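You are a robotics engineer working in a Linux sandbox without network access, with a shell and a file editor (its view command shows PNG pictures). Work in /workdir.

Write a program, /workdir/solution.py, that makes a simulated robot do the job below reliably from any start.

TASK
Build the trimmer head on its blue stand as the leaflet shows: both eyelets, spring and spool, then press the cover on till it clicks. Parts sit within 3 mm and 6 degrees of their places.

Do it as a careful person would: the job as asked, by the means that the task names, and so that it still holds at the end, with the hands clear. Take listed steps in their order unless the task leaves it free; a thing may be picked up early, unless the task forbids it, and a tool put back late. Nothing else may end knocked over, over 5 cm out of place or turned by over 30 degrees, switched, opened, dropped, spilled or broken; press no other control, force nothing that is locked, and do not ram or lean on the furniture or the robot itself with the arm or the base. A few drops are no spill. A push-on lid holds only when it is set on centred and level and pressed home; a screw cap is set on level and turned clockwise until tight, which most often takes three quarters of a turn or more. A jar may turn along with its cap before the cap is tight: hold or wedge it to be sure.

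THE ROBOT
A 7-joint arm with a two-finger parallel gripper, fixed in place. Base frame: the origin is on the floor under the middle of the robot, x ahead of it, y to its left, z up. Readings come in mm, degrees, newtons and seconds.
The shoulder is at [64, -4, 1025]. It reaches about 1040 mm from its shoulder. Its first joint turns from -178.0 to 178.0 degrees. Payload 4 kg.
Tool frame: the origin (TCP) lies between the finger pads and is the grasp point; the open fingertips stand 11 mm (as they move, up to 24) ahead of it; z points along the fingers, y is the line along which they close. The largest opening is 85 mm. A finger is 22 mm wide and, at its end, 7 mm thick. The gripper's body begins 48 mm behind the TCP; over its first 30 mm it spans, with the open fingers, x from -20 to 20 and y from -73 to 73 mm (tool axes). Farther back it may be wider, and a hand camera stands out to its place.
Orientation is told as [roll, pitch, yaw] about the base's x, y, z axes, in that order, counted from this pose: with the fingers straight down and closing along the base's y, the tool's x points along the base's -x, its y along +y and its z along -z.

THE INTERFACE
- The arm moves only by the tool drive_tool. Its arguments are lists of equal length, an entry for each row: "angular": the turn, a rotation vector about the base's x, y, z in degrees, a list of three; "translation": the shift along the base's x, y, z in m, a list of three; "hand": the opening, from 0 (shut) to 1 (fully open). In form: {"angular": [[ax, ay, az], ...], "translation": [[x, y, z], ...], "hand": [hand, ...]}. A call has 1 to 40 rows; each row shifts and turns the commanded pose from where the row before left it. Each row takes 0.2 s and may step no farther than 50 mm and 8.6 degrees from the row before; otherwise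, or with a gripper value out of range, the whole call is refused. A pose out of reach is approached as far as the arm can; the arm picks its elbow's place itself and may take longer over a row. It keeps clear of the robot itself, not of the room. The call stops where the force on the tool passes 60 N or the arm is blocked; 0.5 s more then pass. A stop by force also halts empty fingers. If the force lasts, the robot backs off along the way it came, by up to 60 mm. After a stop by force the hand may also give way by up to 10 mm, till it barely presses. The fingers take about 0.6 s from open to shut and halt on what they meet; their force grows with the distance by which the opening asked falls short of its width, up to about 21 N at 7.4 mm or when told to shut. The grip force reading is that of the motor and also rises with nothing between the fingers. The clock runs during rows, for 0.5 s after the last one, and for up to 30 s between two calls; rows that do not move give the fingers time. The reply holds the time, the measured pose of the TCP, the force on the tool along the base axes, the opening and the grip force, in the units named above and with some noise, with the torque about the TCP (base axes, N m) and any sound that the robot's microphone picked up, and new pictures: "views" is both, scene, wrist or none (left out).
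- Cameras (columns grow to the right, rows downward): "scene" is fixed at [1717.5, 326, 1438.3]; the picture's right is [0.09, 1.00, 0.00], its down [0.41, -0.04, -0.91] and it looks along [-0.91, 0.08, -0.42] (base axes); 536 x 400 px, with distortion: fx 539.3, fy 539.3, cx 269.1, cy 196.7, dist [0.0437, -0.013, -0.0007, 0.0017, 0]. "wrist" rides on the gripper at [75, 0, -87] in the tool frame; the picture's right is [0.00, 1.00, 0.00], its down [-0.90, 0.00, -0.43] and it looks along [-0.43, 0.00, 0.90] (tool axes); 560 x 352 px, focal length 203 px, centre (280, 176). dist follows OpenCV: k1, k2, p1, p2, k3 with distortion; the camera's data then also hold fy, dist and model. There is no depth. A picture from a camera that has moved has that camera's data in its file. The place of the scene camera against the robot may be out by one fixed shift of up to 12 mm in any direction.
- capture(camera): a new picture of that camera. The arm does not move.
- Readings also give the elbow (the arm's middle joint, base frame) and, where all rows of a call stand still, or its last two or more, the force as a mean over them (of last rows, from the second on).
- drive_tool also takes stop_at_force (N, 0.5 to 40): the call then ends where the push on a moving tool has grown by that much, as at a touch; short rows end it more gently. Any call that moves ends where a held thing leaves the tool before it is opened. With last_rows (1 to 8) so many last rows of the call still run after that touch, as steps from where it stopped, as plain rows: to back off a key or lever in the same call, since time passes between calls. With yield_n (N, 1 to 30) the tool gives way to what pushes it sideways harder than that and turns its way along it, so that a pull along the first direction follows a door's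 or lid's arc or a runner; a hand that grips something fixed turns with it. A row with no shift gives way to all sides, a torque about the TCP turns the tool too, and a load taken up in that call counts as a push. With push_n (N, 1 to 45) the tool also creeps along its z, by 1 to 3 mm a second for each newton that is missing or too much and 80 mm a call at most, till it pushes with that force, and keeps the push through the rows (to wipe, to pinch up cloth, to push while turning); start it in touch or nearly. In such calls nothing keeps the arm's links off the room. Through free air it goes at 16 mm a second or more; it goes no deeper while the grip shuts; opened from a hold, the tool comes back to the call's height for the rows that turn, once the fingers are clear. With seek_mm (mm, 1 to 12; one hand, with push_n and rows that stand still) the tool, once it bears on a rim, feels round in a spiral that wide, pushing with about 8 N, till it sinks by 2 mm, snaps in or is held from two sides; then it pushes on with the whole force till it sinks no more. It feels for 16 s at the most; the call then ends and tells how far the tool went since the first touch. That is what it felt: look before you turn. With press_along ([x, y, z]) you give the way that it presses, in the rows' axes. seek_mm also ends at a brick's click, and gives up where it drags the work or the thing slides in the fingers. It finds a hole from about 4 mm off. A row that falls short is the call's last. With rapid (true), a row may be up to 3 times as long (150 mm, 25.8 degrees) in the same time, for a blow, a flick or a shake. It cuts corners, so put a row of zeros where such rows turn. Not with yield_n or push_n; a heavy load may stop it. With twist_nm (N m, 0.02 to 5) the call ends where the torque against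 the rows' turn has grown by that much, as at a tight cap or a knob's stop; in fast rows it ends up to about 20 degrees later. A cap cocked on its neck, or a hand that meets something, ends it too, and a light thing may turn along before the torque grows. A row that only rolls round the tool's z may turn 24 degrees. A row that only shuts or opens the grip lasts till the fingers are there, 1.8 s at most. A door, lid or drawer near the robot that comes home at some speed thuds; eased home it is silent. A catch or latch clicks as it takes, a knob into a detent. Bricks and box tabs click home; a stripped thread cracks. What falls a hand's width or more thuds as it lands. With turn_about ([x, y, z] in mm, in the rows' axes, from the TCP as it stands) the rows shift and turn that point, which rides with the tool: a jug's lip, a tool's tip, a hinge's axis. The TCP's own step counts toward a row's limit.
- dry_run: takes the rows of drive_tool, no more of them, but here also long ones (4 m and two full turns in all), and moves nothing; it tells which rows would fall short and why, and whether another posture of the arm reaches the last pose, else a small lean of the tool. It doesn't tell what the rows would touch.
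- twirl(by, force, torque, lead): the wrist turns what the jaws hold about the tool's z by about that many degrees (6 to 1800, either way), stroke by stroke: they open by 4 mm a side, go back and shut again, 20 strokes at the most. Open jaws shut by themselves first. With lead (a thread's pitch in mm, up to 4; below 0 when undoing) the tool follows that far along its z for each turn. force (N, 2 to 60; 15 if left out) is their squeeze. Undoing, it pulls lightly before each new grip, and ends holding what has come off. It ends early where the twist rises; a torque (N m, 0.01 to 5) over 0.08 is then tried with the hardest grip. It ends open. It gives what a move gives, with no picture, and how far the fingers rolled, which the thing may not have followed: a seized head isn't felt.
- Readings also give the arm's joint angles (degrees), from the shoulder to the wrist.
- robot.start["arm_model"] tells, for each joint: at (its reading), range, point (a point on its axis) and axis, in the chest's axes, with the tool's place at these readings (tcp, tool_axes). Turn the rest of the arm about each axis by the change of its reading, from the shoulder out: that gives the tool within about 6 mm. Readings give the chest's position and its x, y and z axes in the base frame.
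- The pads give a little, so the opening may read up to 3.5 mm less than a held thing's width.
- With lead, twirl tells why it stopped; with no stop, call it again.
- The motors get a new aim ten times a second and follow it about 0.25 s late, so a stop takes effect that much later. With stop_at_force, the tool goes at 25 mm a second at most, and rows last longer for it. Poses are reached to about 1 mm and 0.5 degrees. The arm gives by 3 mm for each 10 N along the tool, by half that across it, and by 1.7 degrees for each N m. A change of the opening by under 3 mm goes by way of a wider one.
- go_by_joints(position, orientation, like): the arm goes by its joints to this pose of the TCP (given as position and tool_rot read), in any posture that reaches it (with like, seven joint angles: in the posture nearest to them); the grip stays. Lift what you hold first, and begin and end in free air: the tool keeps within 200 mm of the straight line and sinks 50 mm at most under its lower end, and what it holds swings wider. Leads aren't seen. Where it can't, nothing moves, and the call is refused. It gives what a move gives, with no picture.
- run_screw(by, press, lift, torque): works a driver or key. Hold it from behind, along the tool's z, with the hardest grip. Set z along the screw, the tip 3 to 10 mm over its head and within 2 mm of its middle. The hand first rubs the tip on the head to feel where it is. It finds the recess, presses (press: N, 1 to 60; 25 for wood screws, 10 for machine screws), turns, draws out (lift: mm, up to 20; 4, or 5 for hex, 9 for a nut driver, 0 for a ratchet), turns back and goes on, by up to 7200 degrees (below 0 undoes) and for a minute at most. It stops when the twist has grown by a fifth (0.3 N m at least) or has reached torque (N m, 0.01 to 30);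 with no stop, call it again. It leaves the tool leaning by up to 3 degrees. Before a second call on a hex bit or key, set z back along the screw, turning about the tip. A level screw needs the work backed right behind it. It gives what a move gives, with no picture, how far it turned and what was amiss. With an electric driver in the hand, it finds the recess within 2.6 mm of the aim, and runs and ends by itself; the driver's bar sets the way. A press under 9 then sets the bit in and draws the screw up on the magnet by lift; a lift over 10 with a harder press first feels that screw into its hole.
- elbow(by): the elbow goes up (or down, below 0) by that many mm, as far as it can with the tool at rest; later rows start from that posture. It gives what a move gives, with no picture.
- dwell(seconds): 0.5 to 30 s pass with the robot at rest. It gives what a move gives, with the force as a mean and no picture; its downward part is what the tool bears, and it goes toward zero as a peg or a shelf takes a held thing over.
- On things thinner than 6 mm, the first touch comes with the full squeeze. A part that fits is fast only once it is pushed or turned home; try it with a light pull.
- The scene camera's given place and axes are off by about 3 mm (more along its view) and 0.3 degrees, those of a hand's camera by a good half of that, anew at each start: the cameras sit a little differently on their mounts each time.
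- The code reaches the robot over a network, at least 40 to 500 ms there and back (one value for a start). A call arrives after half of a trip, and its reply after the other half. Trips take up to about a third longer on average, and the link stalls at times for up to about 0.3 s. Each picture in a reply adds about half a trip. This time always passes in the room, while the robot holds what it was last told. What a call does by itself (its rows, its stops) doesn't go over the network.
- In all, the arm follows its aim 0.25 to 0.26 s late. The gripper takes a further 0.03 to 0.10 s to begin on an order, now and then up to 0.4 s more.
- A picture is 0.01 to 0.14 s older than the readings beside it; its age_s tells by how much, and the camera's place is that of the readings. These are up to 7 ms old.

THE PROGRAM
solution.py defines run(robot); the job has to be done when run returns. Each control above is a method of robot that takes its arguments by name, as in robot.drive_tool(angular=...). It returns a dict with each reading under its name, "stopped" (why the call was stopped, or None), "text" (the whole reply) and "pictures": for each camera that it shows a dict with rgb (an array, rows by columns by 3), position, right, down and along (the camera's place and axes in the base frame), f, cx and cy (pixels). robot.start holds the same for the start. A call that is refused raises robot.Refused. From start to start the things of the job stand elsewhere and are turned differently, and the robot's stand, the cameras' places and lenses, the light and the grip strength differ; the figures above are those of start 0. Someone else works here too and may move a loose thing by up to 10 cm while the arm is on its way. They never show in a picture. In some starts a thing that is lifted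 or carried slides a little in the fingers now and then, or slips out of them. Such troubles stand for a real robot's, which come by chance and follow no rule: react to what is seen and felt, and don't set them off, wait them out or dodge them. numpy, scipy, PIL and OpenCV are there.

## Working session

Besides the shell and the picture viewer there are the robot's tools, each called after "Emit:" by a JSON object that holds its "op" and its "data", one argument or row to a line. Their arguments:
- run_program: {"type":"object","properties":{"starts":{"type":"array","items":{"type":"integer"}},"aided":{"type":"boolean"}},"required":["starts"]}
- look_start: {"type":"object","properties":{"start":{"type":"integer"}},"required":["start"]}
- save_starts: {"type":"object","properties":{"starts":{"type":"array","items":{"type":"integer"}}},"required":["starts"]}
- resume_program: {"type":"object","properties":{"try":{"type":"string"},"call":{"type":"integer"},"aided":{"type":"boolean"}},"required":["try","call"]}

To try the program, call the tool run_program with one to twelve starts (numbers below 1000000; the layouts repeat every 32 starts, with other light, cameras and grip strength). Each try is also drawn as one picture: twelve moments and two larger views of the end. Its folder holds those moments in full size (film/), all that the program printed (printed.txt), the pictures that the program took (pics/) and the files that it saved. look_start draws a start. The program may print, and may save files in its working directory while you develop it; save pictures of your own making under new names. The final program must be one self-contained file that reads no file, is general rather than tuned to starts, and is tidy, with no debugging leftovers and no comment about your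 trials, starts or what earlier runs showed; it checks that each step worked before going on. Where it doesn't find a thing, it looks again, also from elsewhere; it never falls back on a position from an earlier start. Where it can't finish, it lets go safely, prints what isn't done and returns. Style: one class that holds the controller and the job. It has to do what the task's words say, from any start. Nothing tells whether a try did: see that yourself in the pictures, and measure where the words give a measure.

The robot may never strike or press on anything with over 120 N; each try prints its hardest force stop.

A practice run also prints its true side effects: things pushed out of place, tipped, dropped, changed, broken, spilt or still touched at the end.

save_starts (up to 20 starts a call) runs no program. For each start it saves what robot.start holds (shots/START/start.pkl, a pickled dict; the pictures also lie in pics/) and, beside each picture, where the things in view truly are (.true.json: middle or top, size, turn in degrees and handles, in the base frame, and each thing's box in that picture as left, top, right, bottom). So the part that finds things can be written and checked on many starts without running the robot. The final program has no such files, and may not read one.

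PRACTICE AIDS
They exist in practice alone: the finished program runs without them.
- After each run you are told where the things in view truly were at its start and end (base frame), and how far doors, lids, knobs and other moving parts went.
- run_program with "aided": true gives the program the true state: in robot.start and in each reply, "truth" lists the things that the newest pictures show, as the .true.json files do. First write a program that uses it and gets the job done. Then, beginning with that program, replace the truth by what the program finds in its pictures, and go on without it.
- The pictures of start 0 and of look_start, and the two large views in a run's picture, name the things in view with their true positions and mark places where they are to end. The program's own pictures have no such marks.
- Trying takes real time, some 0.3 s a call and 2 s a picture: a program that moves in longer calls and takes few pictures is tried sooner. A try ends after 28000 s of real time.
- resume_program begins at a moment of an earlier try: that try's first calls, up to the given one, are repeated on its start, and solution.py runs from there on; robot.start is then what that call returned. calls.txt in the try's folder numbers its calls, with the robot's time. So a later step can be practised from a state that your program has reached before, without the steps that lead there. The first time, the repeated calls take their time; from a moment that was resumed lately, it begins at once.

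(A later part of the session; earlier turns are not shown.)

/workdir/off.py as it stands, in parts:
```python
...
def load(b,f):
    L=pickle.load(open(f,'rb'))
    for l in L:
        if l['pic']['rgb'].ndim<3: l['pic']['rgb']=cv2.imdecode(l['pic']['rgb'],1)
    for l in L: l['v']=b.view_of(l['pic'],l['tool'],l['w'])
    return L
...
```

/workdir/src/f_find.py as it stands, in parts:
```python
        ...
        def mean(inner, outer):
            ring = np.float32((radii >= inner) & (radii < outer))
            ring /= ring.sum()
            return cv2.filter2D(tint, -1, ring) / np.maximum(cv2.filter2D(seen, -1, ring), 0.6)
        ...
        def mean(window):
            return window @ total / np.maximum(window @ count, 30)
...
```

Emit:
{"op": "run_program", "data": {
  "starts": [16,17,18,19,20,21,22,23,24,25]
}}

```text
start 16: the program ran to its end; ended at 470 s after 271 calls; force stops 0; side effects: none; picture: runs/035_start16/film.png
truly, at the start (base frame, mm): trimmer head stand middle [461.0, 270.0, 846.0], turned -13.0 degrees; line eyelet middle [799.0, 60.0, 813.0], turned 75.0 degrees; line eyelet middle [618.0, -40.0, 809.0], turned 177.0 degrees; feed spring middle [484.0, 80.0, 811.0], turned -163.0 degrees; line spool middle [675.0, 111.0, 835.0], turned -134.0 degrees; head cover middle [753.0, -53.0, 821.0], turned -143.0 degrees
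truly, at the end (base frame, mm): trimmer head stand middle [466.0, 332.0, 846.0], turned -13.0 degrees; line eyelet middle [517.0, 320.0, 873.0], turned -13.0 degrees; line spool middle [465.0, 331.0, 881.0], turned -112.0 degrees; head cover middle [466.0, 332.0, 885.0], turned -13.0 degrees; trimmer head leaflet middle [191.0, 542.0, 933.0], turned -49.0 degrees; tuning screwdriver middle [390.0, 644.0, 803.0], turned -50.0 degrees; file handle middle [714.0, 345.0, 814.0], turned -48.0 degrees; filing kit lid middle [728.0, 300.0, 826.0], turned to -0.0 degrees (shut 0.0, open 120.0); filing kit pack middle [728.0, 300.0, 808.0], turned -47.0 degrees; round file middle [765.0, 324.0, 812.0], turned 133.0 degrees; flat file middle [780.0, 330.0, 817.0], turned -47.0 degrees; combination wrench middle [434.0, 719.0, 807.0], turned -39.0 degrees; depth gauge middle [767.0, 252.0, 805.0], turned -45.0 degrees; left guide roller middle [780.0, 280.0, 809.0], turned to -36000.0 degrees (shut -36000.0, open 36000.0); roller guide middle [790.0, 269.0, 808.0], turned -47.0 degrees
truly, parts that move: filing kit lid turns from 0 (shut) to 120 (open) degrees: -0 at the start, -0 to -0 on the way, -0 at the end; left guide roller turns from -36000 (shut) to 36000 (open) degrees: -36000 at the start, -36000 to -36000 on the way, -36000 at the end; right guide roller turns from -36000 (shut) to 36000 (open) degrees: -36000 at the start, -36000 to -36000 on the way, -36000 at the end
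Done: measuring the housing.
Done: eyelets.
Done: spring.
Done: spool.
Done: cover.

start 17: the program ran to its end; ended at 514 s after 299 calls; force stops 0; side effects: none; picture: runs/035_start17/film.png
truly, at the start (base frame, mm): trimmer head stand middle [578.0, 353.0, 846.0], turned -53.0 degrees; line eyelet middle [636.0, 90.0, 809.0], turned 5.0 degrees; line eyelet middle [678.0, 35.0, 809.0], turned 50.0 degrees; feed spring middle [905.0, 132.0, 811.0], turned 84.0 degrees; line spool middle [693.0, 225.0, 835.0], turned -122.0 degrees; head cover middle [824.0, 2.0, 821.0], turned -87.0 degrees; blue head parts tray middle [746.0, 131.0, 810.0], turned -45.0 degrees
truly, at the end (base frame, mm): trimmer head stand middle [578.0, 353.0, 846.0], turned -53.0 degrees; line eyelet middle [609.0, 312.0, 873.0], turned 127.0 degrees; line spool middle [579.0, 353.0, 881.0], turned -99.0 degrees; head cover middle [578.0, 353.0, 885.0], turned -53.0 degrees; filing kit lid middle [799.0, 371.0, 826.0], turned to -0.0 degrees (shut 0.0, open 120.0); file handle middle [784.0, 415.0, 814.0], turned -48.0 degrees; filing kit pack middle [799.0, 371.0, 808.0], turned -47.0 degrees; depth gauge middle [838.0, 322.0, 805.0], turned -45.0 degrees; round file middle [835.0, 395.0, 812.0], turned 133.0 degrees; blue head parts tray middle [746.0, 131.0, 810.0], turned -45.0 degrees; left guide roller middle [851.0, 351.0, 809.0], turned to -36000.0 degrees (shut -36000.0, open 36000.0); round file middle [841.0, 400.0, 812.0], turned 133.0 degrees; flat file middle [851.0, 401.0, 817.0], turned -47.0 degrees; roller guide middle [860.0, 340.0, 808.0], turned -47.0 degrees; right guide roller middle [870.0, 330.0, 809.0], turned to -36000.0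 degrees (shut -36000.0, open 36000.0); flange nut middle [909.0, 202.0, 804.0], turned -45.0 degrees
truly, parts that move: filing kit lid turns from 0 (shut) to 120 (open) degrees: -0 at the start, -0 to -0 on the way, -0 at the end; left guide roller turns from -36000 (shut) to 36000 (open) degrees: -36000 at the start, -36000 to -36000 on the way, -36000 at the end; right guide roller turns from -36000 (shut) to 36000 (open) degrees: -36000 at the start, -36000 to -36000 on the way, -36000 at the end
Done: measuring the housing.
Done: eyelets.
Done: spring.
Done: spool.
Done: cover.

start 18: the program ran to its end; ended at 503 s after 272 calls; force stops 0; side effects: none; picture: runs/035_start18/film.png
truly, at the start (base frame, mm): trimmer head stand middle [413.0, 319.0, 846.0], turned 152.0 degrees; line eyelet middle [614.0, 123.0, 813.0], turned 46.0 degrees; line eyelet middle [583.0, 58.0, 809.0], turned 111.0 degrees; feed spring middle [518.0, 118.0, 811.0], turned 64.0 degrees; line spool middle [557.0, 219.0, 835.0], turned -76.0 degrees; head cover middle [762.0, 81.0, 821.0], turned -24.0 degrees; blue head parts tray middle [640.0, 173.0, 810.0], turned -44.0 degrees
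truly, at the end (base frame, mm): trimmer head stand middle [413.0, 319.0, 846.0], turned 152.0 degrees; line eyelet middle [459.0, 295.0, 873.0], turned 152.0 degrees; line eyelet middle [367.0, 343.0, 873.0], turned 152.0 degrees; line spool middle [413.0, 319.0, 881.0], turned -59.0 degrees; head cover middle [413.0, 319.0, 885.0], turned -29.0 degrees; blue head parts tray middle [640.0, 173.0, 810.0], turned -44.0 degrees; filing kit lid middle [692.0, 406.0, 826.0], turned to -0.0 degrees (shut 0.0, open 120.0); filing kit pack middle [693.0, 406.0, 808.0], turned -47.0 degrees; file handle middle [678.0, 451.0, 814.0], turned -48.0 degrees; depth gauge middle [732.0, 358.0, 805.0], turned -45.0 degrees; round file middle [729.0, 430.0, 812.0], turned 133.0 degrees; roller guide middle [754.0, 376.0, 808.0], turned -47.0 degrees; right guide roller middle [764.0, 365.0, 809.0], turned to -36000.0 degrees (shut -36000.0, open 36000.0); round file middle [735.0, 435.0, 812.0], turned 133.0 degrees; flat file middle [745.0, 436.0, 817.0], turned -47.0 degrees; flange nut middle [802.0, 237.0, 804.0], turned -45.0 degrees
truly, parts that move: filing kit lid turns from 0 (shut) to 120 (open) degrees: -0 at the start, -0 to -0 on the way, -0 at the end; left guide roller turns from -36000 (shut) to 36000 (open) degrees: -36000 at the start, -36000 to -36000 on the way, -36000 at the end; right guide roller turns from -36000 (shut) to 36000 (open) degrees: -36000 at the start, -36000 to -36000 on the way, -36000 at the end
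Done: measuring the housing.
Done: eyelets.
Done: spring.
Done: spool.
Done: cover.

start 19: the program ran to its end; ended at 503 s after 289 calls; force stops 0; side effects: none; picture: runs/035_start19/film.png
truly, at the start (base frame, mm): trimmer head stand middle [277.0, 524.0, 846.0], turned 163.0 degrees; line eyelet middle [441.0, 191.0, 809.0], turned 139.0 degrees; line eyelet middle [602.0, 370.0, 809.0], turned 180.0 degrees; feed spring middle [421.0, 231.0, 811.0], turned -142.0 degrees; line spool middle [484.0, 378.0, 835.0], turned -125.0 degrees; head cover middle [579.0, 219.0, 823.0], turned 153.0 degrees; blue head parts tray middle [498.0, 308.0, 810.0], turned -45.0 degrees
truly, at the end (base frame, mm): trimmer head stand middle [277.0, 524.0, 846.0], turned 163.0 degrees; line eyelet middle [227.0, 539.0, 873.0], turned 163.0 degrees; line eyelet middle [327.0, 509.0, 873.0], turned 164.0 degrees; line spool middle [277.0, 524.0, 881.0], turned -96.0 degrees; head cover middle [277.0, 524.0, 885.0], turned 163.0 degrees; filing kit lid middle [551.0, 547.0, 826.0], turned to -0.0 degrees (shut 0.0, open 120.0); file handle middle [537.0, 592.0, 814.0], turned -48.0 degrees; filing kit pack middle [551.0, 548.0, 808.0], turned -47.0 degrees; round file middle [588.0, 571.0, 812.0], turned 133.0 degrees; round file middle [593.0, 577.0, 812.0], turned 133.0 degrees; depth gauge middle [590.0, 499.0, 805.0], turned -45.0 degrees; flat file middle [603.0, 578.0, 817.0], turned -47.0 degrees; left guide roller middle [603.0, 527.0, 809.0], turned to -36000.0 degrees (shut -36000.0, open 36000.0); roller guide middle [613.0, 517.0, 808.0], turned -47.0 degrees; blue head parts tray middle [498.0, 308.0, 810.0], turned -45.0 degrees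; right guide roller middle [622.0, 507.0, 809.0], turned to -36000.0 degrees (shut -36000.0, open 36000.0)
truly, parts that move: filing kit lid turns from 0 (shut) to 120 (open) degrees: -0 at the start, -0 to -0 on the way, -0 at the end; right guide roller turns from -36000 (shut) to 36000 (open) degrees: -36000 at the start, -36000 to -36000 on the way, -36000 at the end; left guide roller turns from -36000 (shut) to 36000 (open) degrees: -36000 at the start, -36000 to -36000 on the way, -36000 at the end
Done: measuring the housing.
Done: eyelets.
Done: spring.
Done: spool.
Done: cover.

start 20: the program ran to its end; ended at 452 s after 259 calls; force stops 0; side effects: none; picture: runs/035_start20/film.png
truly, at the start (base frame, mm): trimmer head stand middle [514.0, 305.0, 846.0], turned -114.0 degrees; line eyelet middle [726.0, 25.0, 813.0], turned -109.0 degrees; line eyelet middle [759.0, -22.0, 813.0], turned 65.0 degrees; feed spring middle [640.0, 2.0, 811.0], turned -98.0 degrees; line spool middle [677.0, 159.0, 835.0], turned -134.0 degrees; head cover middle [870.0, 28.0, 821.0], turned 44.0 degrees; blue head parts tray middle [719.0, 96.0, 810.0], turned -45.0 degrees
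truly, at the end (base frame, mm): trimmer head stand middle [515.0, 305.0, 846.0], turned -114.0 degrees; line eyelet middle [536.0, 353.0, 873.0], turned -114.0 degrees; line spool middle [514.0, 306.0, 881.0], turned -112.0 degrees; head cover middle [515.0, 305.0, 885.0], turned 66.0 degrees; filing kit lid middle [763.0, 335.0, 826.0], turned to -0.0 degrees (shut 0.0, open 120.0); file handle middle [749.0, 380.0, 814.0], turned -48.0 degrees; filing kit pack middle [764.0, 335.0, 808.0], turned -47.0 degrees; blue head parts tray middle [719.0, 96.0, 810.0], turned -45.0 degrees; depth gauge middle [802.0, 287.0, 805.0], turned -45.0 degrees; round file middle [800.0, 359.0, 812.0], turned 133.0 degrees; left guide roller middle [815.0, 315.0, 809.0], turned to -36000.0 degrees (shut -36000.0, open 36000.0); round file middle [806.0, 365.0, 812.0], turned 133.0 degrees; flat file middle [816.0, 365.0, 817.0], turned -47.0 degrees; roller guide middle [825.0, 305.0, 808.0], turned -47.0 degrees; right guide roller middle [834.0, 295.0, 809.0], turned to -36000.0 degrees (shut -36000.0, open 36000.0); flange nut middle [873.0, 167.0, 804.0], turned -45.0 degrees
truly, parts that move: filing kit lid turns from 0 (shut) to 120 (open) degrees: -0 at the start, -0 to -0 on the way, -0 at the end; left guide roller turns from -36000 (shut) to 36000 (open) degrees: -36000 at the start, -36000 to -36000 on the way, -36000 at the end; right guide roller turns from -36000 (shut) to 36000 (open) degrees: -36000 at the start, -36000 to -36000 on the way, -36000 at the end
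Done: measuring the housing.
Done: eyelets.
Done: spring.
Done: spool.
Done: cover.

start 21: the program ran to its end; ended at 680 s after 350 calls; force stops 0; side effects: none; picture: runs/035_start21/film.png
truly, at the start (base frame, mm): trimmer head stand middle [460.0, 375.0, 846.0], turned 53.0 degrees; line eyelet middle [593.0, 55.0, 809.0], turned 5.0 degrees; line eyelet middle [521.0, 182.0, 813.0], turned -150.0 degrees; feed spring middle [464.0, 182.0, 811.0], turned 161.0 degrees; line spool middle [633.0, 225.0, 835.0], turned 161.0 degrees; head cover middle [759.0, 44.0, 819.0], turned -48.0 degrees
truly, at the end (base frame, mm): trimmer head stand middle [460.0, 375.0, 846.0], turned 53.0 degrees; line eyelet middle [429.0, 333.0, 873.0], turned -127.0 degrees; line eyelet middle [491.0, 416.0, 873.0], turned -127.0 degrees; line spool middle [460.0, 376.0, 881.0], turned -176.0 degrees; head cover middle [460.0, 375.0, 885.0], turned 52.0 degrees; filing kit lid middle [692.0, 406.0, 826.0], turned to -0.0 degrees (shut 0.0, open 120.0); file handle middle [678.0, 451.0, 814.0], turned -48.0 degrees; filing kit pack middle [693.0, 406.0, 808.0], turned -47.0 degrees; round file middle [729.0, 430.0, 812.0], turned 133.0 degrees; round file middle [735.0, 435.0, 812.0], turned 133.0 degrees; flat file middle [745.0, 436.0, 817.0], turned -47.0 degrees; depth gauge middle [732.0, 358.0, 805.0], turned -45.0 degrees; left guide roller middle [745.0, 386.0, 809.0], turned to -36000.0 degrees (shut -36000.0, open 36000.0); roller guide middle [754.0, 376.0, 808.0], turned -47.0 degrees; blue head parts tray middle [640.0, 166.0, 810.0], turned -45.0 degrees; flange nut middle [802.0, 237.0, 804.0], turned -45.0 degrees
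truly, parts that move: filing kit lid turns from 0 (shut) to 120 (open) degrees: -0 at the start, -0 to -0 on the way, -0 at the end; left guide roller turns from -36000 (shut) to 36000 (open) degrees: -36000 at the start, -36000 to -36000 on the way, -36000 at the end; right guide roller turns from -36000 (shut) to 36000 (open) degrees: -36000 at the start, -36000 to -36000 on the way, -36000 at the end
Done: measuring the housing.
Setback: the fingers did not close on the eyelet.
Done: eyelets.
Done: spring.
Done: spool.
Done: cover.

start 22: the program ran to its end; ended at 586 s after 320 calls; force stops 0; side effects: none; picture: runs/035_start22/film.png
truly, at the start (base frame, mm): trimmer head stand middle [455.0, 337.0, 846.0], turned 133.0 degrees; line eyelet middle [652.0, 57.0, 813.0], turned 142.0 degrees; line eyelet middle [557.0, 280.0, 809.0], turned 82.0 degrees; feed spring middle [783.0, 191.0, 811.0], turned -60.0 degrees; line spool middle [604.0, 171.0, 835.0], turned 38.0 degrees; head cover middle [833.0, 86.0, 819.0], turned 172.0 degrees; trimmer head leaflet middle [207.0, 608.0, 933.0], turned -43.0 degrees
truly, at the end (base frame, mm): trimmer head stand middle [455.0, 337.0, 846.0], turned 133.0 degrees; line eyelet middle [419.0, 375.0, 873.0], turned 133.0 degrees; line eyelet middle [490.0, 299.0, 873.0], turned 133.0 degrees; line spool middle [455.0, 337.0, 881.0], turned 66.0 degrees; head cover middle [455.0, 337.0, 885.0], turned 133.0 degrees; file handle middle [714.0, 415.0, 814.0], turned -48.0 degrees; filing kit lid middle [728.0, 370.0, 826.0], turned to -0.0 degrees (shut 0.0, open 120.0); filing kit pack middle [728.0, 371.0, 808.0], turned -47.0 degrees; round file middle [765.0, 395.0, 812.0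], turned 133.0 degrees; round file middle [770.0, 400.0, 812.0], turned 133.0 degrees; flat file middle [780.0, 401.0, 817.0], turned -47.0 degrees; trimmer head leaflet middle [207.0, 608.0, 933.0], turned -43.0 degrees; depth gauge middle [767.0, 322.0, 805.0], turned -45.0 degrees; roller guide middle [789.0, 340.0, 808.0], turned -47.0 degrees; tuning screwdriver middle [390.0, 715.0, 803.0], turned -50.0 degrees; blue head parts tray middle [675.0, 131.0, 810.0], turned -45.0 degrees
truly, parts that move: filing kit lid turns from 0 (shut) to 120 (open) degrees: -0 at the start, -0 to -0 on the way, -0 at the end; left guide roller turns from -36000 (shut) to 36000 (open) degrees: -36000 at the start, -36000 to -36000 on the way, -36000 at the end; right guide roller turns from -36000 (shut) to 36000 (open) degrees: -36000 at the start, -36000 to -36000 on the way, -36000 at the end
Done: measuring the housing.
Setback: row 21 steps farther than a row can; nothing moved.
Done: eyelets.
Done: spring.
Done: spool.
Done: cover.

start 23: the program ran to its end; ended at 696 s after 373 calls; force stops 0; side effects: none; picture: runs/035_start23/film.png
truly, at the start (base frame, mm): trimmer head stand middle [494.0, 466.0, 846.0], turned -142.0 degrees; line eyelet middle [672.0, 214.0, 813.0], turned -51.0 degrees; line eyelet middle [499.0, 303.0, 809.0], turned 58.0 degrees; feed spring middle [586.0, 233.0, 811.0], turned 27.0 degrees; line spool middle [641.0, 363.0, 835.0], turned -45.0 degrees; head cover middle [754.0, 247.0, 824.0], turned -45.0 degrees; trimmer head leaflet middle [259.0, 703.0, 933.0], turned -35.0 degrees
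truly, at the end (base frame, mm): trimmer head stand middle [494.0, 466.0, 846.0], turned -142.0 degrees; line eyelet middle [452.0, 434.0, 873.0], turned 38.0 degrees; line eyelet middle [534.0, 498.0, 873.0], turned -142.0 degrees; line spool middle [493.0, 466.0, 881.0], turned -22.0 degrees; head cover middle [494.0, 466.0, 885.0], turned 38.0 degrees; trimmer head leaflet middle [259.0, 703.0, 933.0], turned -35.0 degrees; file handle middle [714.0, 557.0, 814.0], turned -48.0 degrees; filing kit lid middle [728.0, 512.0, 826.0], turned to -0.0 degrees (shut 0.0, open 120.0); filing kit pack middle [728.0, 512.0, 808.0], turned -47.0 degrees; round file middle [765.0, 536.0, 812.0], turned 133.0 degrees; round file middle [770.0, 541.0, 812.0], turned 133.0 degrees; flat file middle [780.0, 542.0, 817.0], turned -47.0 degrees; depth gauge middle [767.0, 464.0, 805.0], turned -45.0 degrees; blue head parts tray middle [682.0, 288.0, 810.0], turned -45.0 degrees; roller guide middle [789.0, 482.0, 808.0], turned -47.0 degrees; tuning screwdriver middle [390.0, 857.0, 803.0], turned -50.0 degrees
truly, parts that move: filing kit lid turns from 0 (shut) to 120 (open) degrees: -0 at the start, -0 to -0 on the way, -0 at the end; left guide roller turns from -36000 (shut) to 36000 (open) degrees: -36000 at the start, -36000 to -36000 on the way, -36000 at the end; right guide roller turns from -36000 (shut) to 36000 (open) degrees: -36000 at the start, -36000 to -36000 on the way, -36000 at the end
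Done: measuring the housing.
Setback: the fingers did not close on the eyelet.
Done: eyelets.
Done: spring.
Setback: the spool slipped out of the fingers.
Done: spool.
Done: cover.

start 24: the program ran to its end; ended at 600 s after 366 calls; force stops 0; side effects: none; picture: runs/035_start24/film.png
truly, at the start (base frame, mm): trimmer head stand middle [566.0, 453.0, 846.0], turned -46.0 degrees; line eyelet middle [601.0, 169.0, 809.0], turned 53.0 degrees; line eyelet middle [503.0, 320.0, 809.0], turned -85.0 degrees; feed spring middle [704.0, 158.0, 815.0], turned 136.0 degrees; line spool middle [651.0, 311.0, 835.0], turned 131.0 degrees; head cover middle [868.0, 207.0, 821.0], turned -113.0 degrees
truly, at the end (base frame, mm): trimmer head stand middle [547.0, 437.0, 846.0], turned -46.0 degrees; line eyelet middle [511.0, 474.0, 873.0], turned 134.0 degrees; line eyelet middle [583.0, 399.0, 873.0], turned -46.0 degrees; line spool middle [548.0, 437.0, 881.0], turned 146.0 degrees; head cover middle [547.0, 437.0, 885.0], turned -46.0 degrees; file handle middle [749.0, 521.0, 814.0], turned -48.0 degrees; filing kit lid middle [763.0, 477.0, 826.0], turned to -0.0 degrees (shut 0.0, open 120.0); filing kit pack middle [763.0, 477.0, 808.0], turned -47.0 degrees; trimmer head leaflet middle [248.0, 703.0, 933.0], turned -40.0 degrees; round file middle [800.0, 501.0, 812.0], turned 133.0 degrees; round file middle [806.0, 506.0, 812.0], turned 133.0 degrees; flat file middle [815.0, 507.0, 817.0], turned -47.0 degrees; depth gauge middle [802.0, 428.0, 805.0], turned -45.0 degrees; roller guide middle [825.0, 446.0, 808.0], turned -47.0 degrees; blue head parts tray middle [711.0, 237.0, 810.0], turned -45.0 degrees; tuning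 screwdriver middle [425.0, 821.0, 803.0], turned -50.0 degrees
truly, parts that move: filing kit lid turns from 0 (shut) to 120 (open) degrees: -0 at the start, -0 to -0 on the way, -0 at the end; left guide roller turns from -36000 (shut) to 36000 (open) degrees: -36000 at the start, -36000 to -36000 on the way, -36000 at the end; right guide roller turns from -36000 (shut) to 36000 (open) degrees: -36000 at the start, -36000 to -36000 on the way, -36000 at the end
Done: measuring the housing.
Setback: the eyelet is no longer where it was.
Done: eyelets.
Done: spring.
Done: spool.
Done: cover.

start 25: the program ran to its end; ended at 459 s after 261 calls; force stops 0; side effects: none; picture: runs/035_start25/film.png
truly, at the start (base frame, mm): trimmer head stand middle [509.0, 327.0, 846.0], turned -114.0 degrees; line eyelet middle [689.0, 328.0, 809.0], turned 4.0 degrees; line eyelet middle [711.0, 77.0, 813.0], turned 87.0 degrees; feed spring middle [632.0, 95.0, 811.0], turned -155.0 degrees; line spool middle [670.0, 207.0, 835.0], turned -89.0 degrees; head cover middle [779.0, 8.0, 820.0], turned -32.0 degrees
truly, at the end (base frame, mm): trimmer head stand middle [509.0, 327.0, 846.0], turned -114.0 degrees; line eyelet middle [530.0, 375.0, 873.0], turned -114.0 degrees; line eyelet middle [489.0, 280.0, 873.0], turned 66.0 degrees; line spool middle [510.0, 327.0, 881.0], turned -67.0 degrees; head cover middle [509.0, 327.0, 885.0], turned 67.0 degrees; trimmer head leaflet middle [276.0, 628.0, 933.0], turned -46.0 degrees; file handle middle [784.0, 415.0, 814.0], turned -48.0 degrees; filing kit lid middle [799.0, 371.0, 826.0], turned to -0.0 degrees (shut 0.0, open 120.0); filing kit pack middle [799.0, 371.0, 808.0],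 turned -47.0 degrees; tuning screwdriver middle [460.0, 715.0, 803.0], turned -50.0 degrees; round file middle [835.0, 395.0, 812.0], turned 133.0 degrees; round file middle [841.0, 400.0, 812.0], turned 133.0 degrees; flat file middle [851.0, 401.0, 817.0], turned -47.0 degrees; depth gauge middle [838.0, 322.0, 805.0], turned -45.0 degrees; blue head parts tray middle [746.0, 131.0, 810.0], turned -45.0 degrees; roller guide middle [860.0, 340.0, 808.0], turned -47.0 degrees
truly, parts that move: filing kit lid turns from 0 (shut) to 120 (open) degrees: -0 at the start, -0 to -0 on the way, -0 at the end; left guide roller turns from -36000 (shut) to 36000 (open) degrees: -36000 at the start, -36000 to -36000 on the way, -36000 at the end; right guide roller turns from -36000 (shut) to 36000 (open) degrees: -36000 at the start, -36000 to -36000 on the way, -36000 at the end
Done: measuring the housing.
Done: eyelets.
Done: spring.
Done: spool.
Done: cover.
```

```bash
cd /workdir && cp solution.py old/solution_035.py && ls runs/035_start16 && ls runs/035_start16/pics | head -4 && ls runs/035_start16/pics | wc -l && head -5 runs/035_start16/calls.txt | cut -c1-250 && cat runs/035_start16/pics/$(ls runs/035_start16/pics | grep json | sed -n 5p)
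```

```text
calls.txt
film
film.png
pics
printed.txt
solution.py
000_scene.json
000_scene.png
000_wrist.json
000_wrist.png
122
1 0.8 s drive_tool
2 8.6 s go_by_joints
3 9.4 s drive_tool
4 11.0 s drive_tool
5 12.0 s drive_tool
{"position": [481.4, 292.5, 1235.8], "right": [0.5762, -0.8173, -0.0021], "down": [-0.8173, -0.5761, 0.0131], "along": [-0.0119, -0.0058, -0.9999], "f": 202.7, "cx": 280.0, "cy": 176.0, "age_s": 0.039}
```

View /workdir/runs/035_start16/film.png

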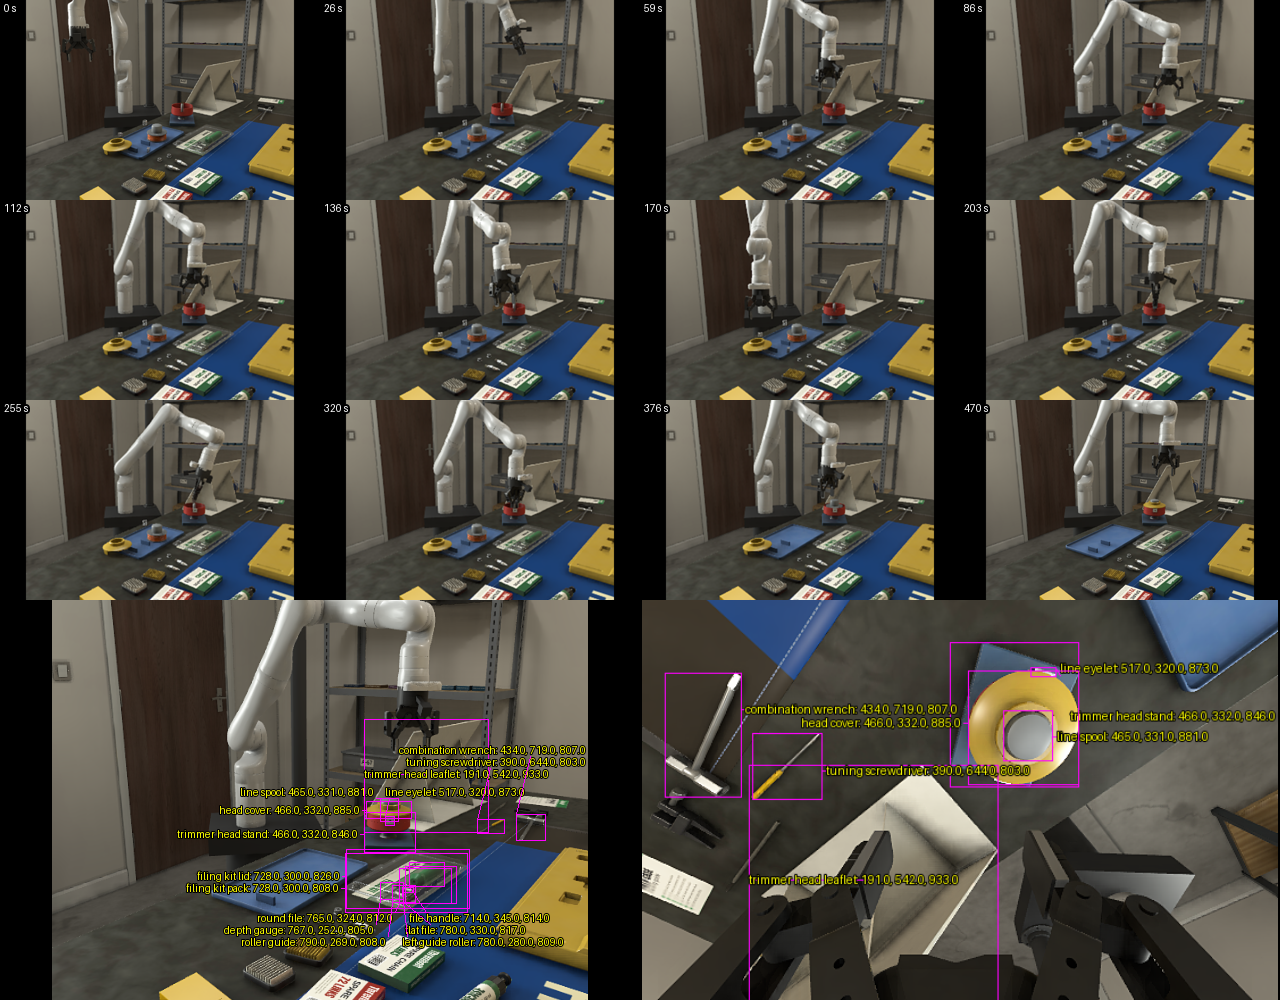

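```bash
cd /workdir && cat > chk.py <<'E'
import sys,glob,json,cv2,numpy as np
# chk.py run start:x,y ...  -> housing before the spool, before the cover, and at the end
run=sys.argv[1]; cols=[]
for a in sys.argv[2:]:
    st,xy=a.split(':'); P=np.array([*map(float,xy.split(',')),875.]); C=[]
    for f in sorted(glob.glob(f'runs/{run}_start{st}/pics/*_wrist.json')):
        c=json.load(open(f)); d=P-c['position']; z=d@c['along']
        if np.hypot(*d[:2])>110 or not 110<-d[2]<200: continue
        u,v=280+c['f']*(d@c['right'])/z,176+c['f']*(d@c['down'])/z
        s=250/(140*c['f']/z); im=cv2.warpAffine(cv2.imread(f[:-4]+'png'),np.array([[s,0,125-u*s],[0,s,125-v*s]]),(250,250),flags=cv2.INTER_CUBIC)
        b,g,r=np.moveaxis(im[45:205,45:205].astype(float),2,0); m=np.maximum(np.maximum(r,g),b)+15
        red=((r-np.maximum(g,b))/m>.45)&((g-b)/m<.12); yel=(np.minimum(r,g)-b)/m>.35
        dark=(m<75).mean()
        C.append((f.split('/')[-1][:3],im,red.mean(),yel.mean(),np.hypot(*d[:2]),-d[2]))
    top=[c for c in C if c[4]<45 and c[5]<160]
    a=[c for c in top if c[2]>.45][-1]; later=[c for c in top if c[0]>a[0] and c[3]<.25]
    col=[a,later[-1] if later else a,C[-1]]
    cols.append(np.vstack([cv2.putText(c[1].copy(),f'{st}/{c[0]}',(3,14),0,.5,(0,255,0),1) for c in col]))
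cv2.imwrite('v/a.png',np.hstack(cols))
E
python chk.py 035 16:466,332 17:578,353 18:413,319 19:277,524 20:515,305 && cp v/a.png v/b.png && python chk.py 035 21:460,375 22:455,337 23:494,466 24:547,437 25:509,327 && python -c "
import cv2,numpy as np; cv2.imwrite('v/a.png',np.vstack([cv2.imread('v/b.png'),cv2.imread('v/a.png')]))"
```

```text
(no output)
```

View /workdir/v/a.png

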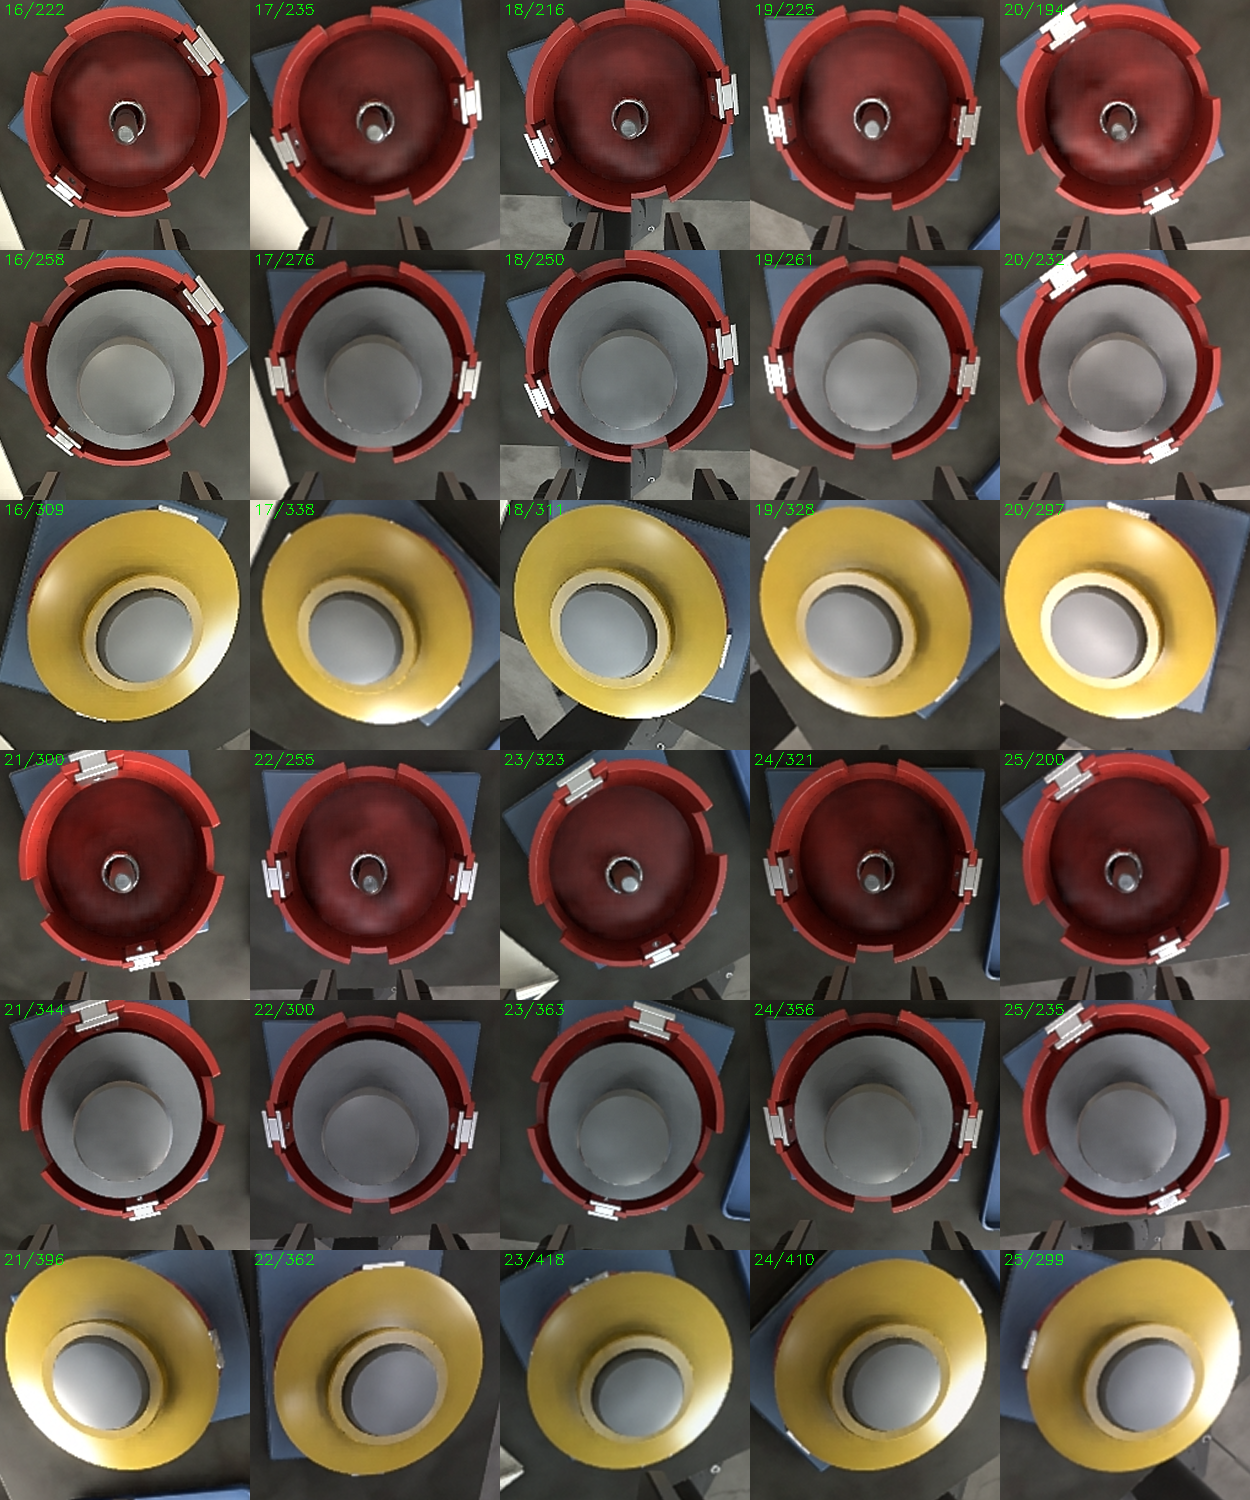

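```bash
cd /workdir && python - <<'E'
import glob,json,numpy as np
sh=np.array([64,-4,1025])
for st in (22,):
    for f in sorted(glob.glob(f'runs/035_start{st}/pics/*_wrist.json'))[12:42]:
        c=json.load(open(f)); p=np.array(c['position']); d=p-sh
        print(f[-14:-11],p,'az %.0f r %.0f'%(np.degrees(np.arctan2(d[1],d[0])),np.hypot(*d[:2])),np.round(c['along'],2))
E
grep -n -i -E "refus|go_by" runs/035_start22/calls.txt; cat runs/035_start22/printed.txt; for s in 21 23; do grep -n go_by runs/035_start$s/calls.txt; ls runs/035_start$s/pics | grep wrist.png | cut -c1-3 | tr '\n' ' '; echo; done
```

```text
048 [ 450.1  306.2 1021.7] az 39 r 495 [ 0.03  0.43 -0.9 ]
051 [ 447.5  266.  1021.3] az 35 r 469 [ 0.31  0.62 -0.72]
055 [ 408.3  258.7 1041.1] az 37 r 433 [-0.19 -0.13 -0.97]
058 [ 527.7  302.6 1039.8] az 33 r 556 [-0.2  -0.13 -0.97]
062 [ 647.8  343.  1041.5] az 31 r 679 [-0.2  -0.12 -0.97]
066 [ 765.6  386.7 1039.4] az 29 r 803 [-0.21 -0.12 -0.97]
069 [ 852.6  138.5 1041.1] az 10 r 801 [-0.23 -0.04 -0.97]
073 [ 734.6  100.8 1041.3] az 9 r 679 [-0.23 -0.03 -0.97]
077 [ 611.3   56.5 1042.3] az 6 r 551 [-0.24 -0.02 -0.97]
080 [ 493.6   14.5 1040.3] az 2 r 430 [-0.23 -0.   -0.97]
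085 [557.  281.6 953.6] az 30 r 570 [-0.21 -0.38 -0.9 ]
090 [629.7 270.8 960.7] az 26 r 629 [-0.43  0.06 -0.9 ]
108 [ 544.8  352.4 1024. ] az 37 r 598 [-0.31 -0.3  -0.9 ]
118 [ 473.5  356.6 1016.5] az 41 r 546 [-0.31 -0.3  -0.9 ]
124 [ 509.4  391.3 1018.7] az 42 r 596 [ 0.09 -0.42 -0.9 ]
128 [784.9 190.2 956.1] az 15 r 747 [-0.2  -0.39 -0.9 ]
131 [355.3 -82.7 955. ] az -15 r 302 [-0.19 -0.38 -0.9 ]
134 [ 309.  -106.4  955.5] az -23 r 266 [-0.19 -0.38 -0.9 ]
142 [ 492.9 -270.2 1234.9] az -32 r 505 [-0.01  0.   -1.  ]
144 [ 568.4  -61.2 1237.3] az -6 r 508 [-0.01 -0.   -1.  ]
146 [ 546.3  160.3 1235.4] az 19 r 510 [-0.01 -0.   -1.  ]
148 [ 431.7  349.  1233.9] az 44 r 510 [-0.   -0.01 -1.  ]
151 [ 251.3  476.1 1238.4] az 69 r 515 [-0.01 -0.01 -1.  ]
153 [  34.6  510.5 1237.4] az 93 r 515 [-0.01 -0.01 -1.  ]
156 [ 432.6  311.  1038.8] az 41 r 485 [-0.18 -0.15 -0.97]
161 [ 548.9  351.6 1042.3] az 36 r 601 [-0.19 -0.13 -0.97]
164 [ 673.5  395.8 1040. ] az 33 r 729 [-0.2  -0.13 -0.97]
168 [ 782.7  431.9 1041.4] az 31 r 841 [-0.03 -0.02 -1.  ]
172 [ 875.7  190.3 1040.3] az 13 r 835 [-0.03 -0.   -1.  ]
175 [ 759.8  151.6 1041.5] az 13 r 713 [-0.23 -0.05 -0.97]
113:113 213.6 s go_by_joints
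Done: measuring the housing.
Setback: row 21 steps farther than a row can; nothing moved.
Done: eyelets.
Done: spring.
Done: spool.
Done: cover.
000 004 007 011 015 019 024 028 032 036 040 044 048 051 056 060 063 067 071 074 078 082 087 092 097 114 116 118 121 123 125 131 134 137 141 144 149 153 165 197 202 206 210 213 217 221 224 227 230 235 239 250 265 270 276 280 289 300 305 308 311 316 331 344 349 353 356 359 362 366 369 373 381 393 396 
85:85 167.2 s go_by_joints
000 004 007 011 015 019 024 028 032 036 041 045 049 052 057 061 064 069 073 076 080 083 088 093 109 111 113 116 118 120 125 129 132 135 139 143 148 158 174 179 183 186 189 193 197 200 203 206 211 215 232 240 246 249 253 261 274 279 282 286 290 308 310 312 315 317 319 323 326 330 333 336 339 345 353 363 368 371 375 379 382 385 388 392 404 415 418 
```

```bash
cd /workdir && python - <<'E'
import cv2,numpy as np
rows=[]
for st,ks in ((21,('092','097','149','153')),(23,('088','093','143','148')),(22,('128','131','134','124'))):
    ims=[]
    for k in ks:
        im=cv2.imread(f'runs/035_start{st}/pics/{k}_wrist.png'); im=cv2.resize(im[60:330,130:430],None,fx=1.3,fy=1.3,interpolation=cv2.INTER_CUBIC)
        ims.append(cv2.putText(im,f'{st}/{k}',(3,14),0,.5,(0,255,0),1))
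    rows.append(np.hstack(ims))
cv2.imwrite('v/a.png',np.vstack(rows))
E
python - <<'E'
import json
for st,ks in ((21,('092','097','149','153','165')),(23,('088','093','143','148','158'))):
    for k in ks: print(st,k,json.load(open(f'/workdir/runs/035_start{st}/pics/{k}_wrist.json'))['position'])
E
```

```text
21 092 [521.8, 179.6, 957.1]
21 097 [553.3, 116.4, 963.1]
21 149 [568.9, 142.1, 955.1]
21 153 [618.3, 84.0, 961.0]
21 165 [549.5, 373.1, 1028.8]
23 088 [495.3, 301.4, 954.9]
23 093 [559.9, 262.1, 959.9]
23 143 [455.3, 340.0, 955.7]
23 148 [519.0, 302.0, 957.4]
23 158 [486.0, 554.8, 1025.6]
```

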